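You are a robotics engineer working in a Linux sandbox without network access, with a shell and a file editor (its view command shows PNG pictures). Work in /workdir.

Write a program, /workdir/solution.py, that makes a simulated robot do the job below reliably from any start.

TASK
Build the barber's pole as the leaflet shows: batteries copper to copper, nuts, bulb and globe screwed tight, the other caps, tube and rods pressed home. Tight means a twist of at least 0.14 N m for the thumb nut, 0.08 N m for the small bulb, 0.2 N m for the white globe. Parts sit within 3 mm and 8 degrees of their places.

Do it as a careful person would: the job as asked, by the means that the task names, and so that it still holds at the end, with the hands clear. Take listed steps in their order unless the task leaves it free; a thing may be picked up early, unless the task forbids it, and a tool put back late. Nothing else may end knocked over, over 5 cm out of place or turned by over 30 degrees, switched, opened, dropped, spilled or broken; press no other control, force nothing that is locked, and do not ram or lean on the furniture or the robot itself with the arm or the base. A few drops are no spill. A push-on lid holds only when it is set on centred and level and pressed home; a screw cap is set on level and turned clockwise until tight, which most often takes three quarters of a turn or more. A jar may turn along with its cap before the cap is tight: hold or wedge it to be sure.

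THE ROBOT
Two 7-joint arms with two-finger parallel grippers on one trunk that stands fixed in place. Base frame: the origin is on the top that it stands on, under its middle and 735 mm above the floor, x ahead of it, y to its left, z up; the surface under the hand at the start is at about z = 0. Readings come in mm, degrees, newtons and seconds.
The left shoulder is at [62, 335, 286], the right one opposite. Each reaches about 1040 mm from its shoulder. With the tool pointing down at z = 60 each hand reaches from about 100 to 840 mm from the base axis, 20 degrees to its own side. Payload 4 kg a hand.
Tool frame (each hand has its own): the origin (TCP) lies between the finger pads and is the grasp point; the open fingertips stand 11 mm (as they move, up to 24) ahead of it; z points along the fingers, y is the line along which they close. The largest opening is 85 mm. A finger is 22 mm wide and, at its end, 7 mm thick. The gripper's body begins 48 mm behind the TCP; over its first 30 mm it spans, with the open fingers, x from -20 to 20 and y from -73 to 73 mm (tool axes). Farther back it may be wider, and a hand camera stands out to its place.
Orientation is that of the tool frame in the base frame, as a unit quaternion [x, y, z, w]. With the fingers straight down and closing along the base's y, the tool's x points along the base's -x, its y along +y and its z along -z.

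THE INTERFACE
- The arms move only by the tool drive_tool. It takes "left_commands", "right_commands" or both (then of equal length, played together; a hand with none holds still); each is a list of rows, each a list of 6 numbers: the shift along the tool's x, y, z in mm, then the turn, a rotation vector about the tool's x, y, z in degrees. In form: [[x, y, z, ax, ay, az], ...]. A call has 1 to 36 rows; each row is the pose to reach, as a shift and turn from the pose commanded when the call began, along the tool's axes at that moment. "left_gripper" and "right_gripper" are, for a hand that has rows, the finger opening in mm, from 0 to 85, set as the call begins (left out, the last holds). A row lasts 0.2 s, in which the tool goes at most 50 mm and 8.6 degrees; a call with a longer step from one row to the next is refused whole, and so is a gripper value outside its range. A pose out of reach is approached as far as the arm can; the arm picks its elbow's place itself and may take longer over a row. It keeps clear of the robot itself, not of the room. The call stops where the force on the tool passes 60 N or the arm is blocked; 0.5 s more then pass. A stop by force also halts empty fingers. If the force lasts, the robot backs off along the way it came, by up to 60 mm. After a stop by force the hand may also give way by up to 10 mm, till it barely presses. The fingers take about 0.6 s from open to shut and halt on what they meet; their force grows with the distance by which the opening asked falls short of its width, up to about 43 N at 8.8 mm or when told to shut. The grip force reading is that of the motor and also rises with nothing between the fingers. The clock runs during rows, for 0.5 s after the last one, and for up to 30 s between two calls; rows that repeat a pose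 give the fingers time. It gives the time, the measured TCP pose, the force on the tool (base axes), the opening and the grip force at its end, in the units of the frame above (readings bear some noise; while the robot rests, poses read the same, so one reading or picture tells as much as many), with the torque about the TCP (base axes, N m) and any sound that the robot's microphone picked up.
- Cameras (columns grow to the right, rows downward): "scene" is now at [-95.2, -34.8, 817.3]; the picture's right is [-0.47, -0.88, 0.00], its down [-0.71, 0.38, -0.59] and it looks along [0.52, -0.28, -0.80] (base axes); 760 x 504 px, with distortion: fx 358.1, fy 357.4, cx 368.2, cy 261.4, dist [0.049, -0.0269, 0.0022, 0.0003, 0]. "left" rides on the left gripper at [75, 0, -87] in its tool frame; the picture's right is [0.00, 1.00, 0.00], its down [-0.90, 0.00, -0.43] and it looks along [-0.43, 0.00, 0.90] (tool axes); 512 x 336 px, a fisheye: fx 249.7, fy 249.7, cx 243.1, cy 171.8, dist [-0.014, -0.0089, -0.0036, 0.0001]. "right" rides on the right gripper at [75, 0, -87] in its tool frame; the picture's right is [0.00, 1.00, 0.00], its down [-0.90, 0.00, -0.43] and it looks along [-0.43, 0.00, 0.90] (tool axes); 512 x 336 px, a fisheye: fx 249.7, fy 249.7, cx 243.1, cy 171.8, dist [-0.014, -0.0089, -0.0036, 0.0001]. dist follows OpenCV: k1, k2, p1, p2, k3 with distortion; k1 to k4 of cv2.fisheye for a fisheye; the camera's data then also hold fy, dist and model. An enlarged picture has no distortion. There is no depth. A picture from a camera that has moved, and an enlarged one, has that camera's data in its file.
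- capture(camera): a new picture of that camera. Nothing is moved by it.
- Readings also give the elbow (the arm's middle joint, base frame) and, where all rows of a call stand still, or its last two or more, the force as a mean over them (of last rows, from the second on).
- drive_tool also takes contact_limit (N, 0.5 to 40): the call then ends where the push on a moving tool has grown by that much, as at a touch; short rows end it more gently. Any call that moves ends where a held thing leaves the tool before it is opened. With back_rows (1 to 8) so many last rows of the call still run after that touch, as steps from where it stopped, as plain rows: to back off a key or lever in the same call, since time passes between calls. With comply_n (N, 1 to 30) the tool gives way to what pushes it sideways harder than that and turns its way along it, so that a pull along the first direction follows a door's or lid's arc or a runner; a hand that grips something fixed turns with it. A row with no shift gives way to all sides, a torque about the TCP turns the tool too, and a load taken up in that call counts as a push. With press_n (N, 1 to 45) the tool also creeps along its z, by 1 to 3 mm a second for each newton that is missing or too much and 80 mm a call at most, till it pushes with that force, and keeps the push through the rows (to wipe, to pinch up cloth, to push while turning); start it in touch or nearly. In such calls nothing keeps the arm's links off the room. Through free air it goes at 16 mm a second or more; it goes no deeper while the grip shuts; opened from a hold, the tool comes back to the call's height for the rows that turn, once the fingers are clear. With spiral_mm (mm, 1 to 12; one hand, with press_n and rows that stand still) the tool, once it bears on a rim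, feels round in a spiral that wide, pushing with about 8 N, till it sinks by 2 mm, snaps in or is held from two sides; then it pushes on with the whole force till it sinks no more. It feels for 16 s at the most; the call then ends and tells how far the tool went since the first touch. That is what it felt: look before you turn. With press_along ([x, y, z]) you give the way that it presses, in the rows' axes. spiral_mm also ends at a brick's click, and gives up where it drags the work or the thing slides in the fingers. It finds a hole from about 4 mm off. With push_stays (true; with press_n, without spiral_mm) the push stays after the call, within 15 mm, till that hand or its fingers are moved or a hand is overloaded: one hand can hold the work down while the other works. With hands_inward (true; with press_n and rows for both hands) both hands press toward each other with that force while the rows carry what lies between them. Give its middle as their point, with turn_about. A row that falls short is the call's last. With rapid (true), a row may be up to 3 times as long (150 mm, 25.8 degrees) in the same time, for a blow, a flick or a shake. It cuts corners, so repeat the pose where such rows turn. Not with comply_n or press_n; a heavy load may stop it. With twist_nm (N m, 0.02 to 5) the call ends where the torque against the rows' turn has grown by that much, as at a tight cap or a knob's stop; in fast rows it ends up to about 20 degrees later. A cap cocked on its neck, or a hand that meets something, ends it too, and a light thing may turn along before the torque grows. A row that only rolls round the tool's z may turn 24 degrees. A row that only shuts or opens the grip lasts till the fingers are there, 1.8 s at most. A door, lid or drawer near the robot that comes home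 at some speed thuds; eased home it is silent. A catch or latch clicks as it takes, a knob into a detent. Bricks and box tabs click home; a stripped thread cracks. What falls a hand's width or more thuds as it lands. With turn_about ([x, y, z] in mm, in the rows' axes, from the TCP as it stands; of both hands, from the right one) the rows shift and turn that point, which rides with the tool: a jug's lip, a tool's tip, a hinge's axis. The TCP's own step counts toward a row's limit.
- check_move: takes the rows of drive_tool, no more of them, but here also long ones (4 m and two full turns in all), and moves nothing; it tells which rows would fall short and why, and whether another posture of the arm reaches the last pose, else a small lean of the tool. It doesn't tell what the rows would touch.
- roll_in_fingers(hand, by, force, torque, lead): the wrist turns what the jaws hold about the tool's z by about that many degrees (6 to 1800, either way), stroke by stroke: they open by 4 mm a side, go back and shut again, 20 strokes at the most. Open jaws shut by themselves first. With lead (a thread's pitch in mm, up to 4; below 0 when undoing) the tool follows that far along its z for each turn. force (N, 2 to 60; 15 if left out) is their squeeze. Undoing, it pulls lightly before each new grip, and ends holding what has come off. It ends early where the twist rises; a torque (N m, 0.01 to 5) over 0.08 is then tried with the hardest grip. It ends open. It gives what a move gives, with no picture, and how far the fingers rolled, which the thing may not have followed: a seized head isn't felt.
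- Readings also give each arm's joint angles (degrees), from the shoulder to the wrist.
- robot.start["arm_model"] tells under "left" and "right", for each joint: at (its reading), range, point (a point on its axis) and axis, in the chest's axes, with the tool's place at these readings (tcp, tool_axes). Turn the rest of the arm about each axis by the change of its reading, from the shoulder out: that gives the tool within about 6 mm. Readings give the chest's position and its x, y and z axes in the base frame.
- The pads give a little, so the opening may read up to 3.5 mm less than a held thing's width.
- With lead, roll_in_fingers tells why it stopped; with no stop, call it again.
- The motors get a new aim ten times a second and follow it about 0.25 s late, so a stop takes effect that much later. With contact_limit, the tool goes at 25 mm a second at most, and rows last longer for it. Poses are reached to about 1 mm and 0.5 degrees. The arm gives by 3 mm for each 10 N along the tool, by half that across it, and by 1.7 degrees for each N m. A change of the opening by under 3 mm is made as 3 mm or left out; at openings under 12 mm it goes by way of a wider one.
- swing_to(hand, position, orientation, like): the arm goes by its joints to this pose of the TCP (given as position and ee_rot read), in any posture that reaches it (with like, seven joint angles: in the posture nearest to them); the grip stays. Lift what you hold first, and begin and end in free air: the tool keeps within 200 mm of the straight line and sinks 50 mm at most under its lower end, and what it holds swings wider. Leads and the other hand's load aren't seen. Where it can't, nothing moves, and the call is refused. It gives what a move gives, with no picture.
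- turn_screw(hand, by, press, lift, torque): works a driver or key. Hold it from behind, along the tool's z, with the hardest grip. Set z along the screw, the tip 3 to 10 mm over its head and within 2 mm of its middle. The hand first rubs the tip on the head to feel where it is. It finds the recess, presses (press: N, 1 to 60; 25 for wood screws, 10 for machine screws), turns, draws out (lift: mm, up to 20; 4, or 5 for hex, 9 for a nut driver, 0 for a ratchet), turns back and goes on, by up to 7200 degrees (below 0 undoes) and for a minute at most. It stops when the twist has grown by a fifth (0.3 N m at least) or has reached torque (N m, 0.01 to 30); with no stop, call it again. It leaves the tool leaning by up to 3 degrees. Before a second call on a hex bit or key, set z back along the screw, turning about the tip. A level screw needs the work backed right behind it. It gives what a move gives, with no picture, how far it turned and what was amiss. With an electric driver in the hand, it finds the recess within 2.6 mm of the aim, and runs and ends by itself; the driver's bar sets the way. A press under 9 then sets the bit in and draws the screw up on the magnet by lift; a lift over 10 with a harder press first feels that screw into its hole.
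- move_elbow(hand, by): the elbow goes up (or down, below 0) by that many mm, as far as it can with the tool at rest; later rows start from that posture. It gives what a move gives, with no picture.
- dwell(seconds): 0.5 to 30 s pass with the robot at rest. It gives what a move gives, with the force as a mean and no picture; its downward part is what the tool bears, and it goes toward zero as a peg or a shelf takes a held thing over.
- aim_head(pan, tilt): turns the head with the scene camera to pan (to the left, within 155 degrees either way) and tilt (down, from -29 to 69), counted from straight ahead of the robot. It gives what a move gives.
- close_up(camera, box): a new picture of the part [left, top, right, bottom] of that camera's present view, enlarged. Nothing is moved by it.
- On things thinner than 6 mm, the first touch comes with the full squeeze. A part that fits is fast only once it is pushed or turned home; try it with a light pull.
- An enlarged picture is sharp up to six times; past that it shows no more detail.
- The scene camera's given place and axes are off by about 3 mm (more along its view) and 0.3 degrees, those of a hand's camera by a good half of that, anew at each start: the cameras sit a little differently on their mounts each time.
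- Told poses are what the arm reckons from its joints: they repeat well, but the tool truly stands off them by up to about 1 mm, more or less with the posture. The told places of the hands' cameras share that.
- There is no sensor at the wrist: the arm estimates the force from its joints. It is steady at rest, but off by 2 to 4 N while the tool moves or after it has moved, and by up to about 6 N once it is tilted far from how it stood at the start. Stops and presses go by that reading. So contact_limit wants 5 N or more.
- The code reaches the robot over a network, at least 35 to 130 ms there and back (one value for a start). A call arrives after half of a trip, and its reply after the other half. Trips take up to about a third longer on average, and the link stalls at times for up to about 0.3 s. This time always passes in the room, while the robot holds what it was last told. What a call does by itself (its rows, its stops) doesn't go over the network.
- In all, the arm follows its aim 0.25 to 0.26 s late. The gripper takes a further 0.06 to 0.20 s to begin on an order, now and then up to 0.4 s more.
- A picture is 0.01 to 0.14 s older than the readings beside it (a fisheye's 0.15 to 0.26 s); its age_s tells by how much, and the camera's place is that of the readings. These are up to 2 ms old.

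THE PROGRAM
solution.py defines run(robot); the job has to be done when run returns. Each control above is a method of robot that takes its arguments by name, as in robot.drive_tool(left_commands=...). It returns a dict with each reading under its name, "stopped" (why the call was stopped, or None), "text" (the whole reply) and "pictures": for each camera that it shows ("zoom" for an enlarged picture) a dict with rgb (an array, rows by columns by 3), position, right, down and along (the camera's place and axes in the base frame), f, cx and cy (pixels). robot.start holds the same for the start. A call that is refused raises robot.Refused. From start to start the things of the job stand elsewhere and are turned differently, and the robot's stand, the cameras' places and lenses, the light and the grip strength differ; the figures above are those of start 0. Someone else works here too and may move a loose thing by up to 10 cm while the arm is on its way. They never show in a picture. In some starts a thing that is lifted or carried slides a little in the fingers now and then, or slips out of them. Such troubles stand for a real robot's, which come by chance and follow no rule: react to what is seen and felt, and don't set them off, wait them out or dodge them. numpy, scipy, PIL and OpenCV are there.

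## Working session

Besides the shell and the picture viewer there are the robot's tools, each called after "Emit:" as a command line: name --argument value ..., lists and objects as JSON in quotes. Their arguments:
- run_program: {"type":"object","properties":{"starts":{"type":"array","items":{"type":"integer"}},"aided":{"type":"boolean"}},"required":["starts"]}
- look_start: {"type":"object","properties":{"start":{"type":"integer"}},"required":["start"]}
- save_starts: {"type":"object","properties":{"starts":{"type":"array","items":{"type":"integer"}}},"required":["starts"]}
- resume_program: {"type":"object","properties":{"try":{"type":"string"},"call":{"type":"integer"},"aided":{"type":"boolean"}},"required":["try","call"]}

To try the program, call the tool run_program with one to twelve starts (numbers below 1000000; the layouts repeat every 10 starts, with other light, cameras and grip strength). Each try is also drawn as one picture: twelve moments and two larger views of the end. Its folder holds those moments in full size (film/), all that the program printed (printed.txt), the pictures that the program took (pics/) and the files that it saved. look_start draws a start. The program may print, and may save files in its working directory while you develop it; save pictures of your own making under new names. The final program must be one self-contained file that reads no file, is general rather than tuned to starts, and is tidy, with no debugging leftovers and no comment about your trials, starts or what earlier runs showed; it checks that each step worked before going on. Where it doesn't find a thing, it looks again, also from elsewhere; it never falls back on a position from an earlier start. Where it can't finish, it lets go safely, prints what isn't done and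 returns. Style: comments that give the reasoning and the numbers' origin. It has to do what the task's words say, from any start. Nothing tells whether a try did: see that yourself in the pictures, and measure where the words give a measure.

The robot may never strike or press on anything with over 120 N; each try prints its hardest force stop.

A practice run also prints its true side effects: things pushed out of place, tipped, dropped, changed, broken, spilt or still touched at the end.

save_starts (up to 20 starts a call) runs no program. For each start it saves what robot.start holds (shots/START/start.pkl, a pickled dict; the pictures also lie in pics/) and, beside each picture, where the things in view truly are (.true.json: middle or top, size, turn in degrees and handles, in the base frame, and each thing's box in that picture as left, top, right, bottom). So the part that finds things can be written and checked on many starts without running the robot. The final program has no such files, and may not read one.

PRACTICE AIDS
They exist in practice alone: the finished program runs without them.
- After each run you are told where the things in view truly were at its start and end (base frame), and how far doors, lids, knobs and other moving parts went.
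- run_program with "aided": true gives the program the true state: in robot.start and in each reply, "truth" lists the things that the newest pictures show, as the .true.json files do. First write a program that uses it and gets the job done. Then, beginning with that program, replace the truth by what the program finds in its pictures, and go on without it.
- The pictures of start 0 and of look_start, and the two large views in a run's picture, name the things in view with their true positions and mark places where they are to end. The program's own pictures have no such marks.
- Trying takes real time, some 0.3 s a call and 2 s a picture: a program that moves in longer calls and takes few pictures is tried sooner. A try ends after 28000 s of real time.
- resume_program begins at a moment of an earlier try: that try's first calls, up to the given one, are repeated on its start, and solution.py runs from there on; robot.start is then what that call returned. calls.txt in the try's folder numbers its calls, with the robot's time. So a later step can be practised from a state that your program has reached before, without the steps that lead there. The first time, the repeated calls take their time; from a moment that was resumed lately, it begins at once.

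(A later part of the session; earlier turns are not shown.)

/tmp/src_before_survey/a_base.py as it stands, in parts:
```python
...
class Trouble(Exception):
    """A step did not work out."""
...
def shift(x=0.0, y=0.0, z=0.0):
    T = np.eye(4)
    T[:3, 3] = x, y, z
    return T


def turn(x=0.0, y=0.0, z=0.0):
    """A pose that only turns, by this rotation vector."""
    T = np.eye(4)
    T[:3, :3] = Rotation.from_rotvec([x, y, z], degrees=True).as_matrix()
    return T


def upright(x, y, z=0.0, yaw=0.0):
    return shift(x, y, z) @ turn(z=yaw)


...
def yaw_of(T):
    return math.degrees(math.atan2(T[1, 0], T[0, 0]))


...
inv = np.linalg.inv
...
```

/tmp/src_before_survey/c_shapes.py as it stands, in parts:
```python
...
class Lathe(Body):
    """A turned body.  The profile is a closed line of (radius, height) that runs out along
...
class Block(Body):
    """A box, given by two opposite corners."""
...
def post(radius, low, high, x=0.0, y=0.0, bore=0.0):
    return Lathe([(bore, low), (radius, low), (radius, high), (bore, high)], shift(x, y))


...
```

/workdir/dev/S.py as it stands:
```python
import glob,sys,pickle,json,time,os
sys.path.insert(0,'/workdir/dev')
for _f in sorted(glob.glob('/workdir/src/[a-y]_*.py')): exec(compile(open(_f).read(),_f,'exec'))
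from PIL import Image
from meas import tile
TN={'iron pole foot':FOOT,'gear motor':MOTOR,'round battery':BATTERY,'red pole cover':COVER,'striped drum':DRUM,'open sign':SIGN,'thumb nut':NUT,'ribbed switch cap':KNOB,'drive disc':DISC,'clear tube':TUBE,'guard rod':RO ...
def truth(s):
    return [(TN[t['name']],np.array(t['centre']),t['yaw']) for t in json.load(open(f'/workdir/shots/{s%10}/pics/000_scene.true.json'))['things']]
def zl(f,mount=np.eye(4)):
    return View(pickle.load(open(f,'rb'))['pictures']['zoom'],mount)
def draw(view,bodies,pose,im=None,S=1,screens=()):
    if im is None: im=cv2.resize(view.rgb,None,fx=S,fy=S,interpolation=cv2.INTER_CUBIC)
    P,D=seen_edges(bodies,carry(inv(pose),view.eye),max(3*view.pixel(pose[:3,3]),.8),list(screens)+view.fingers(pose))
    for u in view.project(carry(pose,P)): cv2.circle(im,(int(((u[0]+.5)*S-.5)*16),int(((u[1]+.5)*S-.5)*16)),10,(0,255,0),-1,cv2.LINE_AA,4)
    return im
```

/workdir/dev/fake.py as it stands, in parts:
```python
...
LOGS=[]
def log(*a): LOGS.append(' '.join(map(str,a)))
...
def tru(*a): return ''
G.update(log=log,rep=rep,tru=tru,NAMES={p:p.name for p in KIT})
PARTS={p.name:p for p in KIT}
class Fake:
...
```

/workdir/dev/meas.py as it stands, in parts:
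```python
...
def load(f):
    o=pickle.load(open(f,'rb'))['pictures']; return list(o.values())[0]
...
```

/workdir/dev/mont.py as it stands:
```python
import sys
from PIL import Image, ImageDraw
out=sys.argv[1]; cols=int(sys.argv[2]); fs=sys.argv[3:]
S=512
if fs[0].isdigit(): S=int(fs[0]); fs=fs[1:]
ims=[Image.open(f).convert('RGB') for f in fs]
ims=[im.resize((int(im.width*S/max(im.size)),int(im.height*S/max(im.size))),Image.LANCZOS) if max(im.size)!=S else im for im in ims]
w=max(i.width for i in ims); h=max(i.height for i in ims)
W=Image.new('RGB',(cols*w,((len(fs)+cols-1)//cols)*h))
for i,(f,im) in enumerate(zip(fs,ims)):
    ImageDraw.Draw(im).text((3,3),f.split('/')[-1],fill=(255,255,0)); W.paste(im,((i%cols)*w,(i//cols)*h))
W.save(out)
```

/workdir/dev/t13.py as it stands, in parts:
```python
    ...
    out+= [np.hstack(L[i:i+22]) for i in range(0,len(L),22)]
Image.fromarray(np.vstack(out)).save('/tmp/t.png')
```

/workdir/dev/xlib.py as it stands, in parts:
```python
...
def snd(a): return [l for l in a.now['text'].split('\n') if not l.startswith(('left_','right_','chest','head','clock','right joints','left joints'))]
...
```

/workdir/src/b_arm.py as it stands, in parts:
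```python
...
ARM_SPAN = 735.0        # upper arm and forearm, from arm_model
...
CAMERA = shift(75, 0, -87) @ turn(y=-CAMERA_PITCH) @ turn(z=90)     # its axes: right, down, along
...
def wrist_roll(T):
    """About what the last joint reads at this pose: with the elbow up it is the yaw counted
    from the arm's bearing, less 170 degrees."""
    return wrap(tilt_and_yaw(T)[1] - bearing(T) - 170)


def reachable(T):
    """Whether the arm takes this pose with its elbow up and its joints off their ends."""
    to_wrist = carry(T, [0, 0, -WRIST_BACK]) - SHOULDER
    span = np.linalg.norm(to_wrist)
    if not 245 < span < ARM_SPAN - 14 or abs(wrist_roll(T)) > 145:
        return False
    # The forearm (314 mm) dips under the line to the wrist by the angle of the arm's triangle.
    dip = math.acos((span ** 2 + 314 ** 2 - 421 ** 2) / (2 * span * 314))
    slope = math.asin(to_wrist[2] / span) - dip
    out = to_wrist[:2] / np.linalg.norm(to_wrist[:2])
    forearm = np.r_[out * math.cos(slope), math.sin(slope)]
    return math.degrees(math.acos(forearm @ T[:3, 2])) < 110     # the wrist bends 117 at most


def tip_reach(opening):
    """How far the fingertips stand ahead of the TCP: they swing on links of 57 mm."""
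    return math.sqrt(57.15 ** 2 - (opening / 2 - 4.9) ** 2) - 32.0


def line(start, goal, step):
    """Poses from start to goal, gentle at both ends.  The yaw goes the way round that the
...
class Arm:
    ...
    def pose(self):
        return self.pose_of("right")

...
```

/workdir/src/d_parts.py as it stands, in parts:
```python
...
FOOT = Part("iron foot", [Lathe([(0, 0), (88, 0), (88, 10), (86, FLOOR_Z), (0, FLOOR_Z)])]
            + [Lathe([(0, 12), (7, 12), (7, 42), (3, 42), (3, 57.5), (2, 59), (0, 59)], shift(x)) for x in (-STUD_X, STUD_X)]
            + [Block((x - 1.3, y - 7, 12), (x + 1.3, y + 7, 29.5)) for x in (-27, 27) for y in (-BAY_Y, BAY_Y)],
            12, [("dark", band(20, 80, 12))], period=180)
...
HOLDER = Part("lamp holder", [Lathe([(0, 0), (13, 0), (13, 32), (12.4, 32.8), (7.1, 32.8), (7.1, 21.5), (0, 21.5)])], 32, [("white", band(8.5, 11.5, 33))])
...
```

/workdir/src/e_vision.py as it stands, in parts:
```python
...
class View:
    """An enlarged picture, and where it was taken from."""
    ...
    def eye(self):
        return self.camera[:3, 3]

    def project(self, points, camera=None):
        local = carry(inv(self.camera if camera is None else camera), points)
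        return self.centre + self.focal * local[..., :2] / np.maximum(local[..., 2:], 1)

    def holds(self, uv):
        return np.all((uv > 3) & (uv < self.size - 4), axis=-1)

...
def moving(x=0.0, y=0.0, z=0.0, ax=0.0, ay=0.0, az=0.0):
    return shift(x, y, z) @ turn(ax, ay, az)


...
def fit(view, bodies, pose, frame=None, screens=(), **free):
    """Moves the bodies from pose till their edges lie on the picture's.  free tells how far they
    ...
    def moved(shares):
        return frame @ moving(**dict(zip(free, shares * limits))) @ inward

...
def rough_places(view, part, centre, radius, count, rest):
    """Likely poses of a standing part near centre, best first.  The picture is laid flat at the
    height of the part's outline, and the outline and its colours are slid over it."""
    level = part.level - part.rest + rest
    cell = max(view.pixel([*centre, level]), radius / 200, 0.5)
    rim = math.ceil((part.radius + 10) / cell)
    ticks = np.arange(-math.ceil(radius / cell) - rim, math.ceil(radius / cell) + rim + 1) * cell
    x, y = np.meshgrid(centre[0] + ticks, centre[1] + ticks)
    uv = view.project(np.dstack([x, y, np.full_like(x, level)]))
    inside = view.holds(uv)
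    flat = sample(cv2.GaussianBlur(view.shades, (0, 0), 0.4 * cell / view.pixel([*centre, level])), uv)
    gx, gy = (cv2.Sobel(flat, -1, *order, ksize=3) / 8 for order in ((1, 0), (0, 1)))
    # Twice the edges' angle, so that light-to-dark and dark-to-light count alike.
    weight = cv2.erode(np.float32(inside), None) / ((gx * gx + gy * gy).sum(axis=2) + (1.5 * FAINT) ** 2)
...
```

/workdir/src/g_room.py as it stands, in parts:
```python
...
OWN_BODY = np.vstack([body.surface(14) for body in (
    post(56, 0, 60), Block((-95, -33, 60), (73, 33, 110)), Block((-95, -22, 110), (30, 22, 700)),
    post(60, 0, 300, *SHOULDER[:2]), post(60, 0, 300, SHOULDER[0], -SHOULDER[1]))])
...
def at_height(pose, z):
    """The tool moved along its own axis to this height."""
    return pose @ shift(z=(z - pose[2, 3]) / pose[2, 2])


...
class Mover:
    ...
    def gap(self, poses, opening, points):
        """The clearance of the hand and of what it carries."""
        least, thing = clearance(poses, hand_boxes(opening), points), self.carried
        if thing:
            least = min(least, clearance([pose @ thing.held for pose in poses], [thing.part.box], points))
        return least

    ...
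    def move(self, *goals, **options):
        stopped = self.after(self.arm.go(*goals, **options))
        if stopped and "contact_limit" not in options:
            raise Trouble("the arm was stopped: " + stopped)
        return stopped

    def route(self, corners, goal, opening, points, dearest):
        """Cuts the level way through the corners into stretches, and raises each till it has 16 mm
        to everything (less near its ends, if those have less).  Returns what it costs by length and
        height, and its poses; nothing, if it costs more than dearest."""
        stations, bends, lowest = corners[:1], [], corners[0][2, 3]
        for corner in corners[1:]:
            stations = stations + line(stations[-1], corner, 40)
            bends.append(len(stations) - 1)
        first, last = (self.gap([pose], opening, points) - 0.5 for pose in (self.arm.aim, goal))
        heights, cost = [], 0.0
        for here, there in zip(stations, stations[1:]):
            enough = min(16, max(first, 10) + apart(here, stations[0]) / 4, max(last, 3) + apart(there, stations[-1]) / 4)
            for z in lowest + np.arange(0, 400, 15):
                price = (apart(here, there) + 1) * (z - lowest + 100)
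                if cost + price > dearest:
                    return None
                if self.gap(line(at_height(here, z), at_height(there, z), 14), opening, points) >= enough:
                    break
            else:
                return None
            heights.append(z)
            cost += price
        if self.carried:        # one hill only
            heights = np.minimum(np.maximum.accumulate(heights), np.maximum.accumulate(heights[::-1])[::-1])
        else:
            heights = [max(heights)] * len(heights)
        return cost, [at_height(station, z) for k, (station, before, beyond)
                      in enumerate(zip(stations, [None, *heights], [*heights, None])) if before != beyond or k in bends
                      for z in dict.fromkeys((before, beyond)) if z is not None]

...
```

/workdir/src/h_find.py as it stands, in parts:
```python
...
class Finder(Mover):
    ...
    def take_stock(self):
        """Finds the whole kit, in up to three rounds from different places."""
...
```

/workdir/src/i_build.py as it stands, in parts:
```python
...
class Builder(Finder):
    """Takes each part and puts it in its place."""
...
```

```bash
cd /workdir; sed -i 's/rim = math.ceil((part.radius + 10) \/ cell)/rim = math.ceil((part.radius + 14) \/ cell)       # room for the patches of wood round it/' src/e_vision.py; cat runs/026_start27/pics/020_zoom.json; echo; cat >> dev/S.py <<'EOF'
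def pv(f,mount=np.eye(4),opening=85):
    f=f[:-4] if f.endswith('.png') else f
    j=json.load(open(f+'.json')); j['rgb']=np.array(Image.open(f+'.png').convert('RGB'))
    return View(j,mount,opening)
EOF
cd dev; cat > t15.py <<'EOF'
from fake import *
out={}
for d in sys.argv[2:]:
    s=int(d.split('start')[1])
    vs=[pv(f) for f in sorted(glob.glob(f'/workdir/runs/{d}/pics/*_zoom.png'))[:8]]
    b=Builder(Fake(s%10)); b.survey=lambda t:vs; LOGS.clear()
    try: b.take_stock()
    except Trouble as x: print(x)
    err=[min([np.linalg.norm(t.pose[:2,3]-c[:2]) for t in b.things if t.part is p]+[999]) for p,c,y in truth(s)]
    print(s,'max err %.1f'%max(err),' '.join(l.split()[1]+l.split('[')[0].split()[-1] for l in LOGS[-6:]))
    out[s%10]=[(t.part.name,*t.pose[:2,3].round(1),round(yaw_of(t.pose))) for t in b.things]
json.dump(out,open(sys.argv[1],'w'))
EOF
(python t15.py /tmp/a.json 026_start23 026_start21 & python t15.py /tmp/b.json 026_start27; wait); python -c "
import json; d=json.load(open('layouts.json')); d.update(json.load(open('/tmp/a.json'))); d.update(json.load(open('/tmp/b.json'))); json.dump(d,open('layouts.json','w'))"; (python fake.py 3 >/tmp/a.out & python fake.py 7 >/tmp/b.out; wait); cat /tmp/a.out /tmp/b.out
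```

```text
{"position": [137.1, 81.9, 782.4], "right": [0.985, -0.1726, -0.0027], "down": [-0.1726, -0.985, 0.0055], "along": [-0.0036, -0.0049, -1.0], "f": 431.9, "cx": 256.1, "cy": 255.2, "age_s": 0.235}
27 max err 3.1 0.84rod 0.79battery 0.79battery 0.79rod 0.65rod 0.61rod
23 max err 3.1 0.81battery 0.81rod 0.78battery 0.72rod 0.67rod 0.60rod
21 max err 3.3 0.82rod 0.81battery 0.80rod 0.77rod 0.72rod 0.55battery
3 cpu 20 sim 718 calls 328 {'3': 6, '4': 5, '5': 5, '9': 0, '9 unreach': 1, '10': 4, '11': 6, '12': 8, '13': 8, '15': 6, '16': 6, '17': 0, '18': 5, '19': 0}
    rolls -140 140 | rolls -140 140 | rolls -140 140 | rolls -140 140 | plan 113 lean 32 rolls 2 23 | plan 114 lean 32 rolls 2 23 | plan 111 lean 32 rolls 2 23
7 cpu 20 sim 716 calls 327 {'0': 6, '1': 6, '3': 6, '4': 5, '5': 5, '6': 6, '7': 5, '9': 0, '10': 6, '11': 6, '12': 6, '13': 6, '15': 6, '16': 6, '17': 0, '18': 5, '19': 0, '19 unreach': 1}
    rolls -140 140 | rolls -140 140 | rolls -140 140 | rolls -140 140 | plan 115 lean 32 rolls -36 15 | plan 114 lean 32 rolls -36 15 | plan 112 lean 32 rolls -36 15
```

```bash
cd /workdir; for d in 026_start27 026_start21; do cat runs/$d/log.txt; cat runs/$d/calls.txt | cut -c1-100 | tr '\n' ';'; echo; for f in runs/$d/pics/*_zoom.json; do echo $f $(cut -c1-45 $f); done; done; ls runs/026_start27/pics
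```

```text
  travel 429 [429, 429] 429
  travel 429 [429, 429] 429
  travel 429 [429, 429] 429
  travel 429 [429, 429] 429
  travel 429 [429, 429] 429
  travel 429 [699] 436
  travel 671 [671, 436] 436
  travel 436 [436, 436] 436
1 5.4 s drive_tool;2 6.6 s drive_tool;3 14.7 s swing_to;4 15.9 s drive_tool;5 16.0 s close_up;6 18.5 s drive_tool;7 18.6 s close_up;8 21.1 s drive_tool;9 21.2 s close_up;10 23.6 s drive_tool;11 23.7 s close_up;12 26.2 s drive_tool;13 26.3 s close_up;14 29.4 s drive_tool;15 30.8 s drive_tool;16 30.9 s close_up;17 33.9 s drive_tool;18 34.0 s close_up;19 36.2 s drive_tool;20 36.4 s close_up;
runs/026_start27/pics/007_zoom.json {"position": [588.7, -526.4, 539.6], "right":
runs/026_start27/pics/009_zoom.json {"position": [621.4, -286.1, 540.9], "right":
runs/026_start27/pics/012_zoom.json {"position": [547.5, -55.0, 540.4], "right":
runs/026_start27/pics/014_zoom.json {"position": [382.5, 123.4, 539.7], "right":
runs/026_start27/pics/017_zoom.json {"position": [159.8, 215.2, 540.0], "right":
runs/026_start27/pics/020_zoom.json {"position": [137.1, 81.9, 782.4], "right": [
runs/026_start27/pics/023_zoom.json {"position": [268.6, -129.5, 539.4], "right":
runs/026_start27/pics/025_zoom.json {"position": [349.4, -284.5, 539.5], "right":
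  travel 428 [428, 428] 429
  travel 429 [429, 429] 429
  travel 429 [429, 429] 429
  travel 429 [429, 429] 429
  travel 428 [428, 428] 429
  travel 429 [699] 436
  travel 671 [671, 436] 436
  travel 437 [437, 436] 436
1 5.4 s drive_tool;2 6.5 s drive_tool;3 14.8 s swing_to;4 16.0 s drive_tool;5 16.1 s close_up;6 18.6 s drive_tool;7 18.7 s close_up;8 21.1 s drive_tool;9 21.2 s close_up;10 23.6 s drive_tool;11 23.6 s close_up;12 26.0 s drive_tool;13 26.1 s close_up;14 29.6 s drive_tool;15 30.6 s drive_tool;16 30.6 s close_up;17 33.5 s drive_tool;18 33.5 s close_up;19 35.7 s drive_tool;20 35.8 s close_up;
runs/026_start21/pics/007_zoom.json {"position": [587.5, -526.8, 541.0], "right":
runs/026_start21/pics/009_zoom.json {"position": [618.8, -286.4, 540.1], "right":
runs/026_start21/pics/012_zoom.json {"position": [545.7, -55.3, 539.8], "right":
runs/026_start21/pics/014_zoom.json {"position": [381.3, 123.5, 539.1], "right":
runs/026_start21/pics/016_zoom.json {"position": [158.4, 215.8, 539.6], "right":
runs/026_start21/pics/020_zoom.json {"position": [135.5, 81.0, 782.1], "right": [
runs/026_start21/pics/022_zoom.json {"position": [265.3, -131.0, 541.6], "right":
runs/026_start21/pics/025_zoom.json {"position": [347.0, -286.2, 540.8], "right":
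000_left.json
000_left.png
000_right.json
000_right.png
000_scene.json
000_scene.png
007_zoom.json
007_zoom.png
009_zoom.json
009_zoom.png
012_zoom.json
012_zoom.png
014_zoom.json
014_zoom.png
017_zoom.json
017_zoom.png
020_zoom.json
020_zoom.png
023_zoom.json
023_zoom.png
025_zoom.json
025_zoom.png
```

View /workdir/runs/026_start27/film.png

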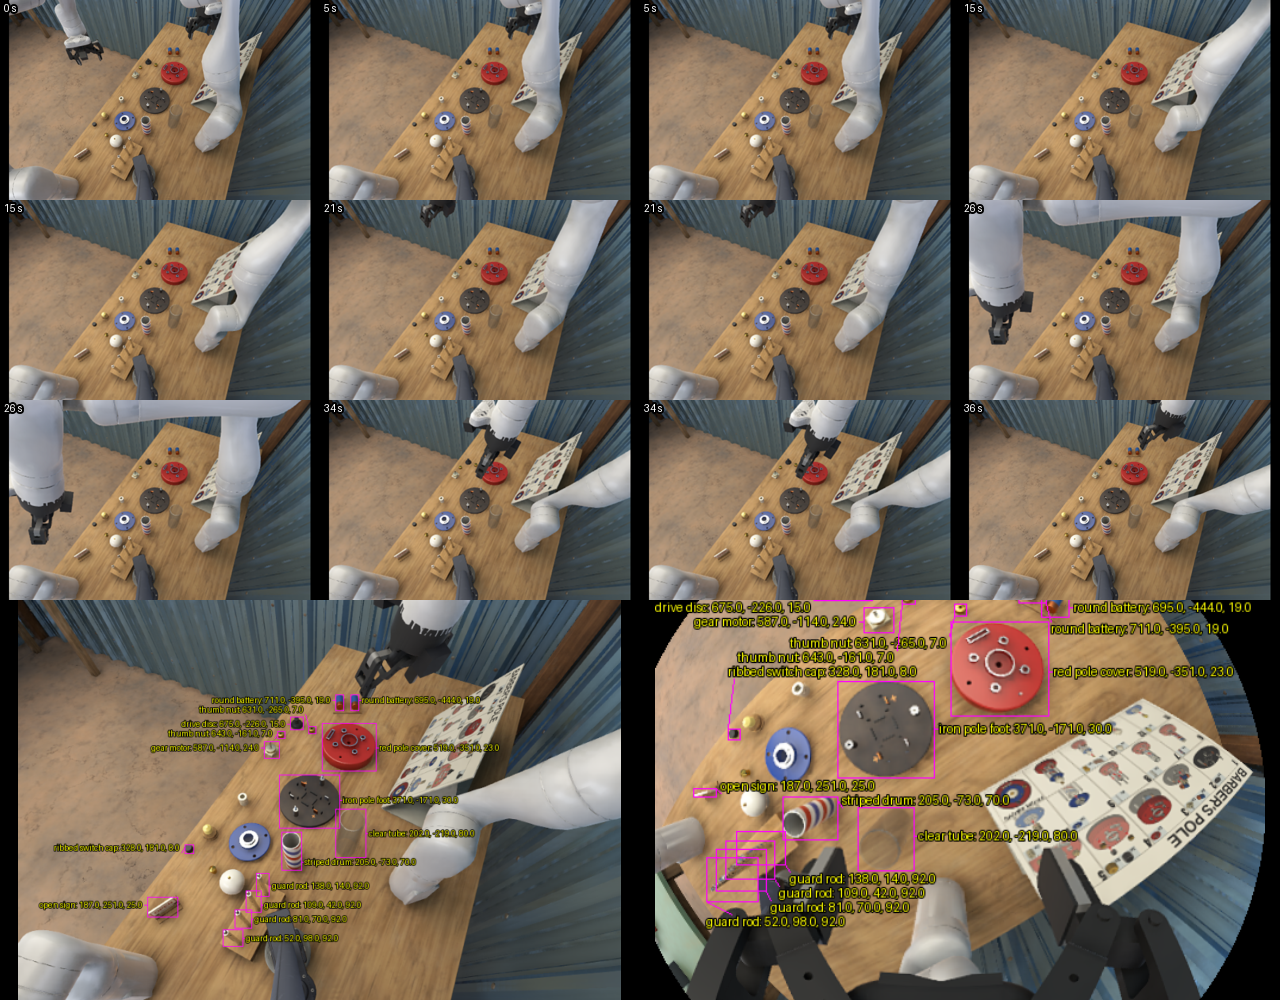

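```bash
cd /workdir/dev; cat > t16.py <<'EOF'
from S import *
pole=[Lathe([(0,0),(20,0),(20,700),(0,700)],shift(0,0,100)@turn(y=-8)),Block((-95,-33,60),(73,33,110)),post(56,0,60)]
ims=[]
for f in ('026_start27/pics/017_zoom','026_start27/pics/020_zoom','007_start14/pics/017_zoom','026_start27/pics/023_zoom'):
    v=pv('/workdir/runs/'+f); im=v.rgb.copy()
    for z in range(100,520,50):
        for x in (0,-50):
            u=v.project(np.array([[x,0,z]],float))[0]
            if v.holds(u): cv2.circle(im,tuple(u.astype(int)),2,(0,255,0) if x==0 else (255,0,0),-1); cv2.putText(im,str(z),tuple(u.astype(int)+3),0,.35,(255,255,0))
    ims.append(im)
Image.fromarray(np.hstack(ims)).save('/tmp/t.png')
EOF
python t16.py
```

```text
(no output)
```

View /tmp/t.png

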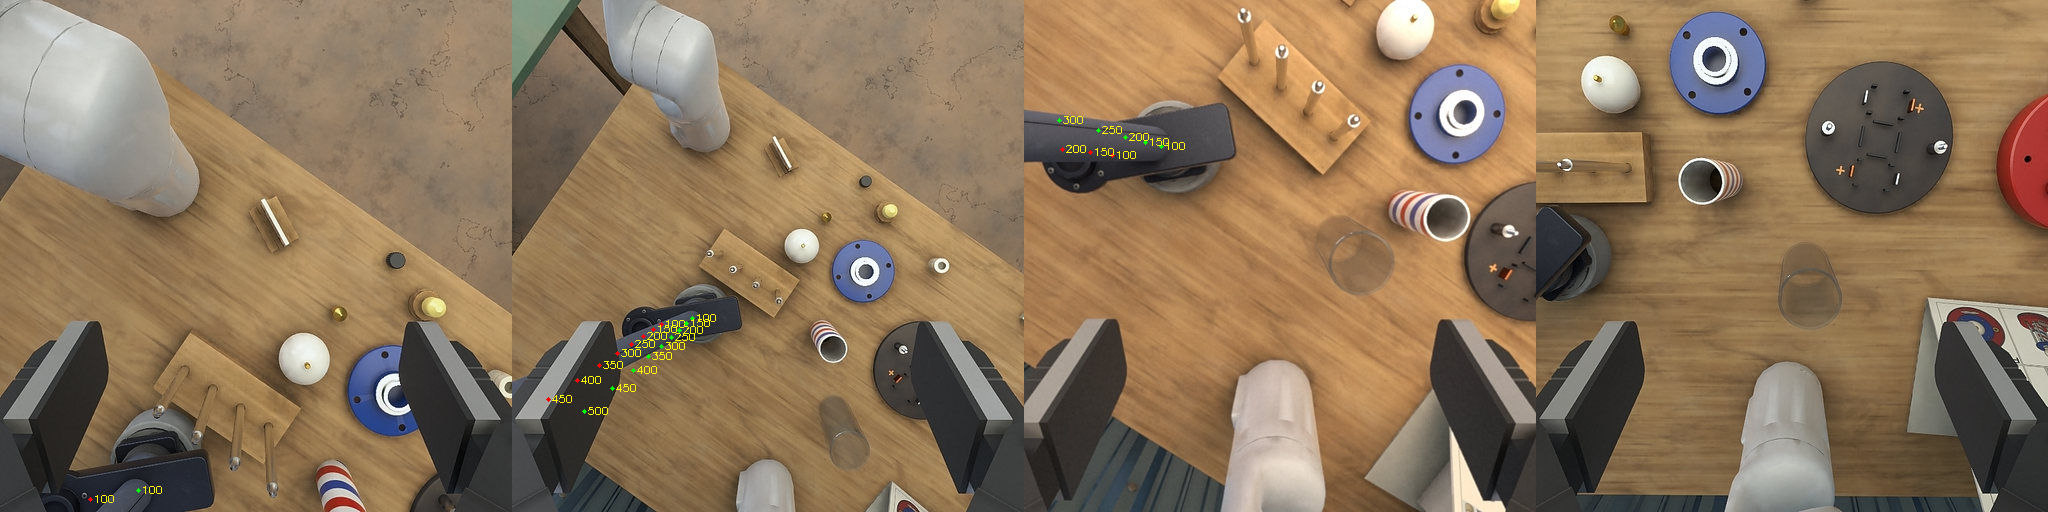

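```bash
cd /workdir; cat > dev/sub.py <<'EOF'
def sub(f,a,b,n=1):
    f=f if '/' in f else '/workdir/src/'+f
    s=open(f).read(); assert s.count(a)>=1,(f,a); open(f,'w').write(s.replace(a,b) if n==0 else s.replace(a,b,n))
def between(f,a,b,new):
    f=f if '/' in f else '/workdir/src/'+f
    s=open(f).read(); i=s.index(a); j=len(s) if b is None else s.index(b,i+1); open(f,'w').write(s[:i]+new+s[j:])
EOF
cd dev; python - <<'EOF'
from sub import *
sub('g_room.py',"Block((-95, -22, 110), (30, 22, 700))","post(19, 0, 600).moved(shift(-5, 0, 100) @ turn(y=-7))")
sub('b_arm.py','''def reachable(T):
    """Whether the arm takes this pose with its elbow up and its joints off their ends."""''','''def reachable(T, spare=1.0):
    """Whether the arm takes this pose with its elbow up and its joints off their ends.  Poses to
    work at keep the whole spare; poses on the way may use it up."""''')
sub('b_arm.py',"if not 245 < span < ARM_SPAN - 14 or abs(wrist_roll(T)) > 145:","if not 230 + 15 * spare < span < ARM_SPAN - 4 - 10 * spare or abs(wrist_roll(T)) > 160 - 15 * spare:")
sub('b_arm.py',"< 110     # the wrist bends 117 at most","< 115 - 5 * spare     # the wrist bends 117 at most")
sub('g_room.py',"                if self.gap(line(at_height(here, z), at_height(there, z), 14), opening, points) >= enough:","""                stretch = line(at_height(here, z), at_height(there, z), 14)
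                if reachable(stretch[-1], 0) and self.gap(stretch, opening, points) >= enough:""")
sub('g_room.py','''            raise Trouble("the arm was stopped: " + stopped)
''','''            raise Trouble("the arm was stopped: " + stopped)
        if not stopped and np.linalg.norm((goals[-1] - self.arm.pose)[:3, 3]) > 6:
            log('SHORT', snd(self.arm))
            raise Trouble("the arm fell short of its goal")
''')
EOF
sed -i 's/^def tru(\*a): return .*/&\ndef snd(*a): return ""/; s/G.update(log=log,/G.update(snd=snd,log=log,/' fake.py
(python fake.py 1 3 2 >/tmp/a.out & python fake.py 7 5 9 >/tmp/b.out; wait); grep -h '^[0-9]' /tmp/a.out /tmp/b.out; head -9 /tmp/fake7.log; grep -h UNREACH /tmp/fake[379].log | head; cd ..; dev/mk.sh x/e14.py
```

```text
1 cpu 19 sim 719 calls 329 {'3': 6, '4': 5, '5': 5, '6': 6, '7': 5, '9': 0, '10': 1, '11': 6, '12': 6, '13': 8, '15': 6, '16': 6, '17': 0, '18': 5, '19': 0}
3 cpu 17 sim 712 calls 327 {'3': 6, '4': 5, '5': 5, '9': 0, '9 unreach': 1, '10': 4, '11': 8, '12': 8, '13': 8, '15': 6, '16': 6, '17': 0, '18': 5, '19': 0}
2 cpu 18 sim 724 calls 328 {'1': 6, '3': 6, '4': 5, '5': 5, '6': 6, '9': 0, '10': 6, '11': 6, '12': 8, '13': 6, '17': 0, '19': 0}
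7 cpu 17 sim 717 calls 328 {'3': 6, '4': 5, '5': 5, '6': 6, '7': 5, '9': 0, '10': 6, '11': 6, '12': 6, '13': 6, '15': 6, '16': 6, '17': 0, '18': 5, '19': 0, '19 unreach': 1}
5 cpu 18 sim 724 calls 329 {'0': 6, '1': 0, '3': 6, '4': 5, '5': 5, '9': 0, '10': 4, '11': 8, '12': 6, '13': 8, '15': 6, '16': 6, '17': 0, '18': 5, '19': 0}
9 cpu 18 sim 714 calls 328 {'3': 6, '4': 5, '5': 5, '6': 6, '9': 0, '10': 4, '11': 8, '12': 8, '13': 6, '15': 6, '16': 6, '17': 0, '18': 5, '19': 0}
  travel 429 [429, 429] 429
  travel 429 [429, 429] 429
  travel 429 [429, 429] 429
  travel 429 [429, 429] 429
  travel 429 [429, 429] 429
  travel 429 [429, 429] 436
  travel 436 [436, 436] 436
  travel 436 [436, 436] 436
stock 1.26 striped drum [206. -75.] 0
    UNREACH [ 166. -228.  163.] roll 31 span 239
    UNREACH [ 146. -227.  163.] roll 28 span 232
    UNREACH [221. 261.  86.] roll -34 span 726
    UNREACH [221. 261.  86.] roll -34 span 726
    UNREACH [219. 260.  83.] roll -34 span 725
    UNREACH [216. 259.  76.] roll -35 span 721
1401 solution.py
```

Emit:
run_program --starts '[31,38]' --aided true

```text
start 31: the program ran to its end; ended at 224 s after 93 calls; force stops 0; side effects: pole holder is still touched; picture: runs/027_start31/film.png
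truly, at the start (base frame, mm): iron pole foot middle [436.0, -248.0, 30.0], turned 140.0 degrees; gear motor middle [606.0, -224.0, 24.0], turned 136.0 degrees; round battery middle [649.0, -601.0, 19.0], turned 132.0 degrees; round battery middle [688.0, -566.0, 19.0], turned 132.0 degrees; red pole cover middle [571.0, -430.0, 23.0], turned 119.0 degrees; striped drum middle [293.0, -307.0, 70.0], turned 120.0 degrees; open sign middle [217.0, 137.0, 25.0], turned 126.0 degrees; thumb nut middle [677.0, -270.0, 7.0], turned 168.0 degrees; thumb nut middle [693.0, -326.0, 7.0], turned 125.0 degrees; ribbed switch cap middle [324.0, 94.0, 8.0], turned 123.0 degrees; drive disc middle [763.0, -457.0, 15.0], turned 157.0 degrees; clear tube middle [156.0, -254.0, 80.0], turned 162.0 degrees; guard rod middle [202.0, -74.0, 92.0], turned 134.0 degrees; guard rod middle [174.0, -45.0, 92.0], turned 134.0 degrees; guard rod middle [146.0, -16.0, 92.0], turned 134.0 degrees; guard rod middle [118.0, 12.0, 92.0], turned 134.0 degrees
truly, at the end (base frame, mm): iron pole foot middle [436.0, -248.0, 30.0], turned 140.0 degrees; gear motor middle [606.0, -224.0, 24.0], turned 136.0 degrees; round battery middle [649.0, -601.0, 19.0], turned 132.0 degrees; round battery middle [688.0, -566.0, 19.0], turned 132.0 degrees; red pole cover middle [571.0, -430.0, 23.0], turned 119.0 degrees; striped drum middle [293.0, -307.0, 70.0], turned 120.0 degrees; open sign middle [217.0, 137.0, 25.0], turned 126.0 degrees; thumb nut middle [677.0, -270.0, 7.0], turned 168.0 degrees; thumb nut middle [693.0, -326.0, 7.0], turned 125.0 degrees; ribbed switch cap middle [324.0, 94.0, 8.0], turned 123.0 degrees; drive disc middle [763.0, -457.0, 15.0], turned 157.0 degrees; clear tube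 middle [156.0, -254.0, 80.0], turned 162.0 degrees; guard rod middle [202.0, -74.0, 92.0], turned 134.0 degrees; guard rod middle [174.0, -45.0, 92.0], turned 134.0 degrees; guard rod middle [146.0, -16.0, 92.0], turned 134.0 degrees; guard rod middle [118.0, 12.0, 92.0], turned 134.0 degrees
the lamp holder does not go into its place
the place of the lamp holder does not show
the place of the lamp holder does not show
the place of the lamp holder does not show
trouble the lamp holder could not be put in its place

start 38: the program ran to its end; ended at 206 s after 93 calls; force stops 0; side effects: pole holder is still touched; picture: runs/027_start38/film.png
truly, at the start (base frame, mm): iron pole foot middle [448.0, -192.0, 30.0], turned 135.0 degrees; gear motor middle [582.0, -150.0, 24.0], turned 146.0 degrees; round battery middle [663.0, -476.0, 19.0], turned 113.0 degrees; round battery middle [711.0, -456.0, 19.0], turned 113.0 degrees; red pole cover middle [546.0, -364.0, 23.0], turned 135.0 degrees; striped drum middle [275.0, -230.0, 70.0], turned 115.0 degrees; open sign middle [157.0, 104.0, 25.0], turned 136.0 degrees; thumb nut middle [630.0, -250.0, 7.0], turned 108.0 degrees; thumb nut middle [712.0, -222.0, 7.0], turned 162.0 degrees; ribbed switch cap middle [379.0, 108.0, 8.0], turned 107.0 degrees; drive disc middle [724.0, -357.0, 15.0], turned 155.0 degrees; clear tube middle [210.0, -69.0, 80.0], turned 135.0 degrees; guard rod middle [182.0, -165.0, 92.0], turned 142.0 degrees; guard rod middle [150.0, -140.0, 92.0], turned 142.0 degrees; guard rod middle [119.0, -116.0, 92.0], turned 142.0 degrees; guard rod middle [87.0, -91.0, 92.0], turned 142.0 degrees
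truly, at the end (base frame, mm): iron pole foot middle [448.0, -192.0, 30.0], turned 135.0 degrees; gear motor middle [582.0, -150.0, 24.0], turned 146.0 degrees; round battery middle [663.0, -476.0, 19.0], turned 113.0 degrees; round battery middle [711.0, -456.0, 19.0], turned 113.0 degrees; red pole cover middle [546.0, -364.0, 23.0], turned 135.0 degrees; striped drum middle [275.0, -230.0, 70.0], turned 115.0 degrees; open sign middle [157.0, 104.0, 25.0], turned 136.0 degrees; thumb nut middle [630.0, -250.0, 7.0], turned 108.0 degrees; thumb nut middle [712.0, -222.0, 7.0], turned 162.0 degrees; ribbed switch cap middle [379.0, 108.0, 8.0], turned 107.0 degrees; drive disc middle [724.0, -357.0, 15.0], turned 155.0 degrees; clear tube middle [214.0, -71.0, 80.0], turned 128.0 degrees; guard rod middle [182.0, -165.0, 92.0], turned 142.0 degrees; guard rod middle [150.0, -140.0, 92.0], turned 142.0 degrees; guard rod middle [119.0, -116.0, 92.0], turned 142.0 degrees; guard rod middle [87.0, -91.0, 92.0], turned 142.0 degrees
the lamp holder does not go into its place
the place of the lamp holder does not show
the place of the lamp holder does not show
the place of the lamp holder does not show
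trouble the lamp holder could not be put in its place
```

```bash
cd /workdir; for d in 027_start31 027_start38; do grep -v 'stock\|travel' runs/$d/log.txt | cut -c1-190; done; python dev/mont.py /tmp/t.png 5 400 $(ls runs/027_start38/pics/*_zoom.png | sed -n '15,24p')
```

```text
 close look iron foot [(0.67, [434.5, -248.0], 139.9)]
mount [-0.5   0.42  0.29] [ 0.06  0.19 -0.1 ] [ 434.02 -247.74] 140.02
 close look blue top plate [(0.69, [334.2, -96.1], 43.0)]
== 15 the lamp holder #32 t82
 plan 7 lean 0 rolls -11 -8
 sight 0.74 [ 0.2 -0.5] -0.0
 plan 7 lean 0 rolls -31 -28
 close look lamp holder [(0.81, [481.4, -85.5], 0.0), (0.13, [478.0, -90.5], 0.0)]
 plan 7 lean 0 rolls -31 -28
 still there 0.83 [-0.1 -0.4 -0.1]
 in hand 0.77 [-0.6  0.6  1.8] w 24.8
 in hand 0.74 [-1.3  0.4  2.3] w 24.8
  touch #46 [ 0.4  0.1 12.7] F-2  
  spiral #47 [-0.4 -0.1  5.1] F10  went: [-1.2, -0.6, -1.4]
 in hand 0.74 [-1.1 -0.8  0.7] w 24.1
  touch #51 [-0.3  0.4  9.5] F-1  
  spiral #52 [0.7 1.3 6.3] F5  went: [1.0, 0.4, -1.7]
TROUBLE the lamp holder does not go into its place [335. -96.  45.] 
== 15 the lamp holder #54 t141
 sight 0.08 [ 2.2 -0.6] 2.6
 find work [(0.2, [223.3, -85.0], 42.4), (0.17, [221.1, -136.9], 46.8)]
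 sight 0.08 [-4.2 -2. ] 0.6
 find work [(0.19, [224.3, -133.7], 18.6), (0.18, [225.5, -92.0], 65.3)]
 sight 0.08 [-4.2 -2.3] 3.8
 find work [(0.19, [225.2, -134.8], 21.7), (0.18, [226.0, -92.8], 24.0)]
TROUBLE the place of the lamp holder does not show [ 259. -100.  278.] 
== 15 the lamp holder #67 t169
 sight 0.08 [3.6 1.2] -2.4
 find work [(0.18, [224.2, -86.5], 69.7), (0.16, [222.3, -142.5], 12.4)]
 sight 0.07 [3.3 1.3] -0.9
 find work [(0.17, [224.1, -137.1], 21.8), (0.15, [222.3, -80.6], 33.3)]
 sight 0.07 [1.4 4.7] 2.2
 find work [(0.17, [225.7, -139.6], 21.1), (0.16, [226.5, -83.4], 30.1)]
TROUBLE the place of the lamp holder does not show [ 259. -101.  279.] 
== 15 the lamp holder #80 t196
 sight 0.08 [ 3.2 -3.5] -2.3
 find work [(0.17, [219.4, -145.1], 12.0), (0.15, [223.8, -85.6], 69.6)]
 sight 0.08 [ 2.6 -1.9] -3.8
 find work [(0.16, [225.5, -139.9], 58.1), (0.16, [211.2, -56.6], 19.3)]
 sight 0.07 [ 5.1 -0.8] 4.0
 find work [(0.18, [225.5, -138.8], 39.3), (0.17, [223.5, -85.7], 49.1)]
TROUBLE the place of the lamp holder does not show [ 259. -100.  278.] 
TROUBLE the lamp holder could not be put in its place
 close look iron foot [(0.7, [448.2, -193.4], 134.6)]
mount [ 0.8   0.56 -0.47] [-0.08  0.12 -0.24] [ 446.79 -192.2 ] 135.0
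 close look blue top plate [(0.74, [332.9, -23.2], 44.1)]
== 15 the lamp holder #32 t82
 plan 7 lean 0 rolls -30 -25
 sight 0.76 [-0.3  0.7] 0.1
 plan 9 lean 0 rolls -80 -75
 close look lamp holder [(0.85, [547.9, -56.4], 0.0), (0.1, [541.7, -57.1], 0.0)]
 plan 9 lean 0 rolls -80 -75
 still there 0.91 [ 0.3  0.2 -1. ]
 in hand 0.84 [-0.6  1.8  1.7] w 25.3
 in hand 0.81 [-1.1  1.7  1.6] w 25.3
  touch #46 [-0.4 -0.4 19.5] F-1  
  spiral #47 [ 0.5 -0.3  5.5] F3  went: [0.0, -0.1, -7.9] | stopped in row 3 : it sank and bears again, or is held from two 
 in hand 0.78 [-0.7 -0.2  1.2] w 25.3
  touch #51 [0.7 0.  6.7] F2  
  spiral #52 [0.9 1.5 5.7] F4  went: [0.6, 1.3, -0.8]
TROUBLE the lamp holder does not go into its place [333. -24.  44.] 
== 15 the lamp holder #54 t128
 sight 0.05 [-2.1 -0.3] 3.6
 find work [(0.16, [236.6, 19.7], 86.6), (0.16, [260.0, 56.6], 56.5)]
 sight 0.03 [-1.2  5.6] 0.8
 find work [(0.16, [236.2, 18.8], 85.0), (0.14, [260.7, 55.6], 78.1)]
 sight 0.03 [ 1.8 -3. ] -1.5
 find work [(0.14, [244.6, 27.8], 33.7), (0.12, [267.1, 104.6], 44.6)]
TROUBLE the place of the lamp holder does not show [271.  20. 278.] 
== 15 the lamp holder #67 t154
 sight 0.05 [-0.9 -0.3] 3.7
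 find work [(0.15, [244.4, 30.0], 3.6), (0.12, [267.6, 103.3], 18.5)]
 sight 0.04 [5.4 0.8] 2.9
 find work [(0.15, [239.8, 25.1], 25.7), (0.13, [266.2, 101.0], 18.3)]
 sight 0.03 [ 2.  -2.2] -2.9
 find work [(0.15, [248.7, 36.2], 52.8), (0.11, [270.1, 107.7], 29.7)]
TROUBLE the place of the lamp holder does not show [271.  19. 278.] 
== 15 the lamp holder #80 t180
 sight 0.05 [-1.7 -0.4] 3.5
 find work [(0.14, [243.8, 28.0], 88.2), (0.09, [201.0, 84.8], 24.6)]
 sight 0.04 [ 4.8 -0.9] 2.1
 find work [(0.15, [243.2, 27.7], 86.7), (0.14, [265.3, 109.0], 40.8)]
 sight 0.03 [ 2.4 -3.8] -0.7
 find work [(0.15, [238.9, 24.5], 89.4), (0.14, [263.3, 105.6], 46.6)]
TROUBLE the place of the lamp holder does not show [270.  18. 278.] 
TROUBLE the lamp holder could not be put in its place
```

View /tmp/t.png

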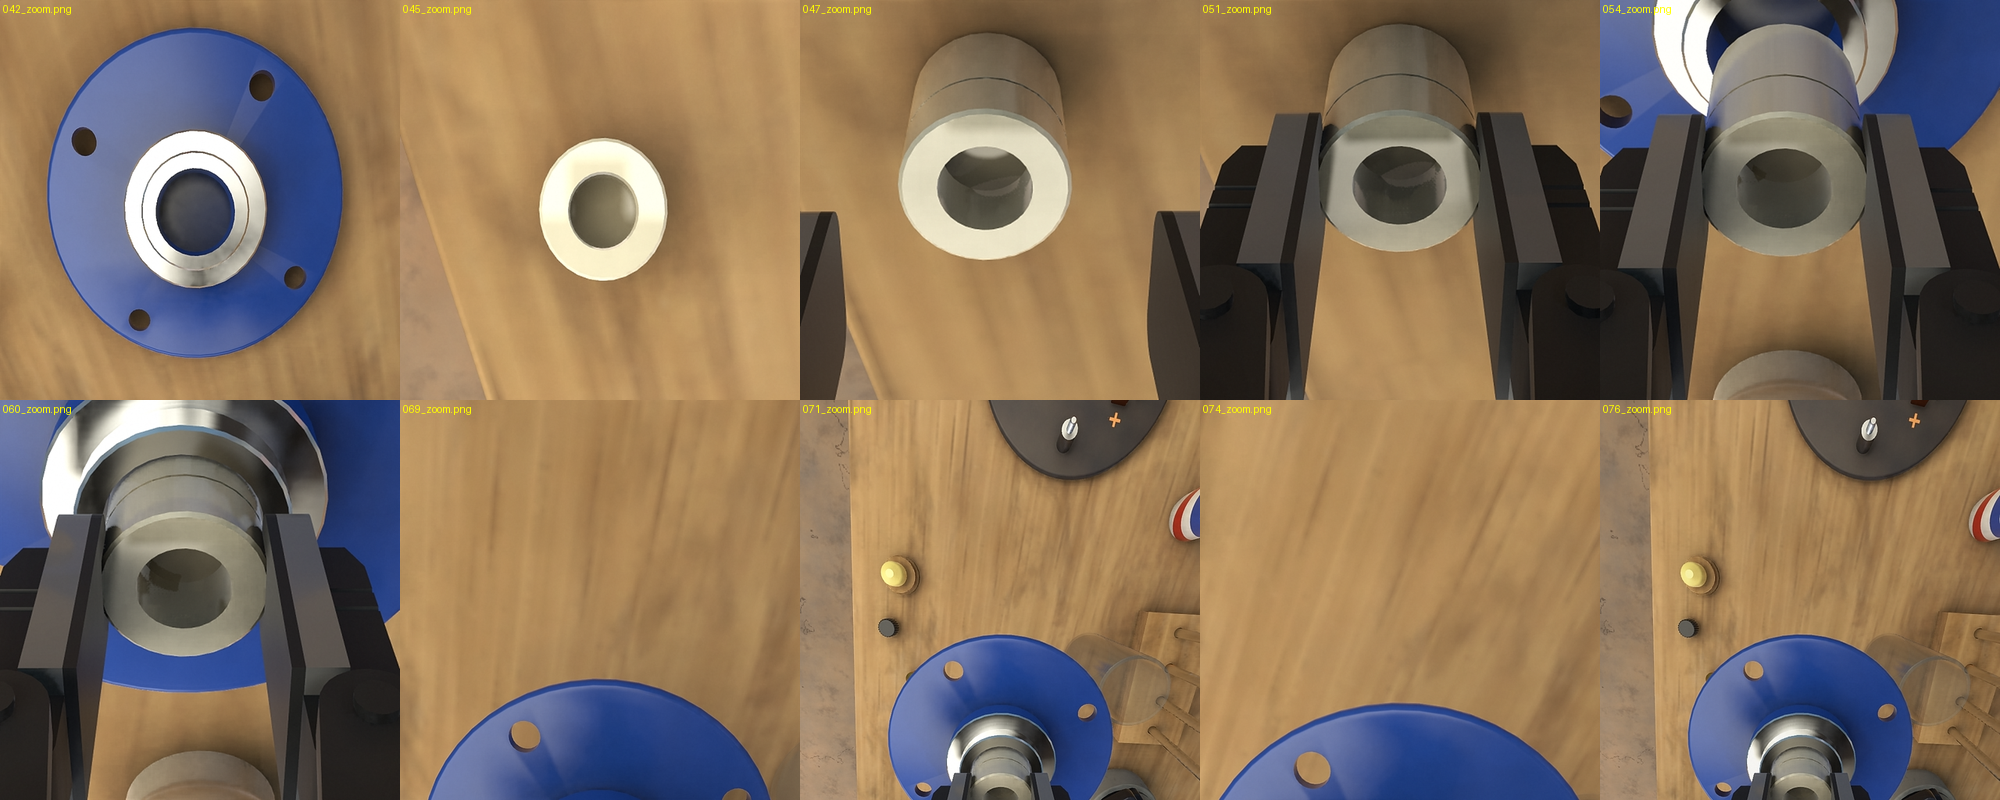

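```bash
cd /workdir/dev; cat > t17.py <<'EOF'
from S import *
for d,foot,mount in (('027_start38',(446.8,-192.2,135),(0.8,.56,-.47,-.08,.12,-.24)),('027_start31',(434,-247.7,140),(-.5,.42,.29,.06,.19,-.1))):
    fs=sorted(glob.glob(f'/workdir/runs/{d}/pics/*_zoom.png'))
    print(d)
    for M in (np.eye(4),moving(*mount)):
        for f in fs[8:13]:
            v=pv(f,M); P,s=fit(v,FOOT.bodies,upright(foot[0],foot[1],0,foot[2]),x=4,y=4,az=2)
            print('  ',f[-12:-9],'eye',v.eye.round(),'right',v.told[:2,0].round(2),'foot',(P[:2,3]-foot[:2]).round(2),'%.2f %.2f'%(yaw_of(P),s))
        for f in fs[17:19]:
            v=pv(f,M,25); tool=v.told@inv(CAMERA); g=tool@turn(y=180)@shift(z=-23-tip_reach(26))
            P,s=fit(v,HOLDER.bodies,g,frame=tool,x=3,y=3,z=4); print('   holder in tool',(inv(tool)@P-inv(tool)@g)[:3,3].round(2),'%.2f'%s)
EOF
python t17.py
```

```text
027_start38
   027 eye [ 448. -192.  275.] right [-0.98 -0.18] foot [ 1.4 -1.2] 134.63 0.76
   029 eye [ 388. -204.  332.] right [-0.98 -0.18] foot [ 0.8  -0.84] 134.80 0.79
   031 eye [ 447. -193.  212.] right [-0.98 -0.18] foot [ 1.04 -0.46] 134.75 0.72
   035 eye [ 446. -194.  212.] right [0.98 0.18] foot [-0.81  0.27] 134.70 0.72
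   037 eye [ 506. -182.  331.] right [0.98 0.18] foot [-1.09  0.86] 134.67 0.64
   holder in tool [ 1.   -0.23  1.98] 0.83
   holder in tool [ 0.71 -0.26  2.44] 0.78
   027 eye [ 447. -191.  276.] right [-0.98 -0.18] foot [ 0.49 -0.72] 134.90 0.78
   029 eye [ 387. -204.  333.] right [-0.98 -0.18] foot [-0.1   0.03] 135.06 0.79
   031 eye [ 446. -192.  212.] right [-0.98 -0.18] foot [ 0.2  -0.11] 135.00 0.74
   035 eye [ 447. -194.  212.] right [0.98 0.18] foot [ 0.08 -0.09] 134.96 0.77
   037 eye [ 507. -182.  332.] right [0.98 0.18] foot [-0.13  0.09] 134.97 0.70
   holder in tool [0.58 0.96 1.19] 0.84
   holder in tool [0.31 0.94 1.6 ] 0.79
027_start31
   027 eye [ 434. -247.  275.] right [-1.   -0.06] foot [ 0.47 -0.31] 139.88 0.73
   029 eye [ 373. -252.  331.] right [-1.   -0.06] foot [-0.17 -0.36] 139.80 0.74
   031 eye [ 432. -249.  212.] right [-1.   -0.05] foot [ 0.3  -0.47] 139.84 0.71
   035 eye [ 434. -248.  212.] right [1.   0.06] foot [0.45 0.15] 139.80 0.68
   037 eye [ 493. -245.  332.] right [1.   0.05] foot [-0.6   0.42] 139.88 0.67
   holder in tool [0.58 0.32 1.59] 0.76
   holder in tool [0.34 0.32 1.86] 0.75
   027 eye [ 435. -246.  275.] right [-1.   -0.06] foot [ 0.37 -0.06] 140.06 0.73
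   029 eye [ 374. -251.  331.] right [-1.   -0.06] foot [-0.43  0.  ] 139.97 0.72
   031 eye [ 433. -249.  212.] right [-1.   -0.05] foot [ 0.33 -0.14] 140.02 0.72
   035 eye [ 434. -249.  212.] right [1.   0.06] foot [ 0.4  -0.16] 139.99 0.68
   037 eye [ 492. -245.  332.] right [1.   0.05] foot [-0.35  0.04] 140.05 0.66
   holder in tool [0.21 0.29 1.71] 0.77
   holder in tool [-0.04  0.31  1.99] 0.75
```

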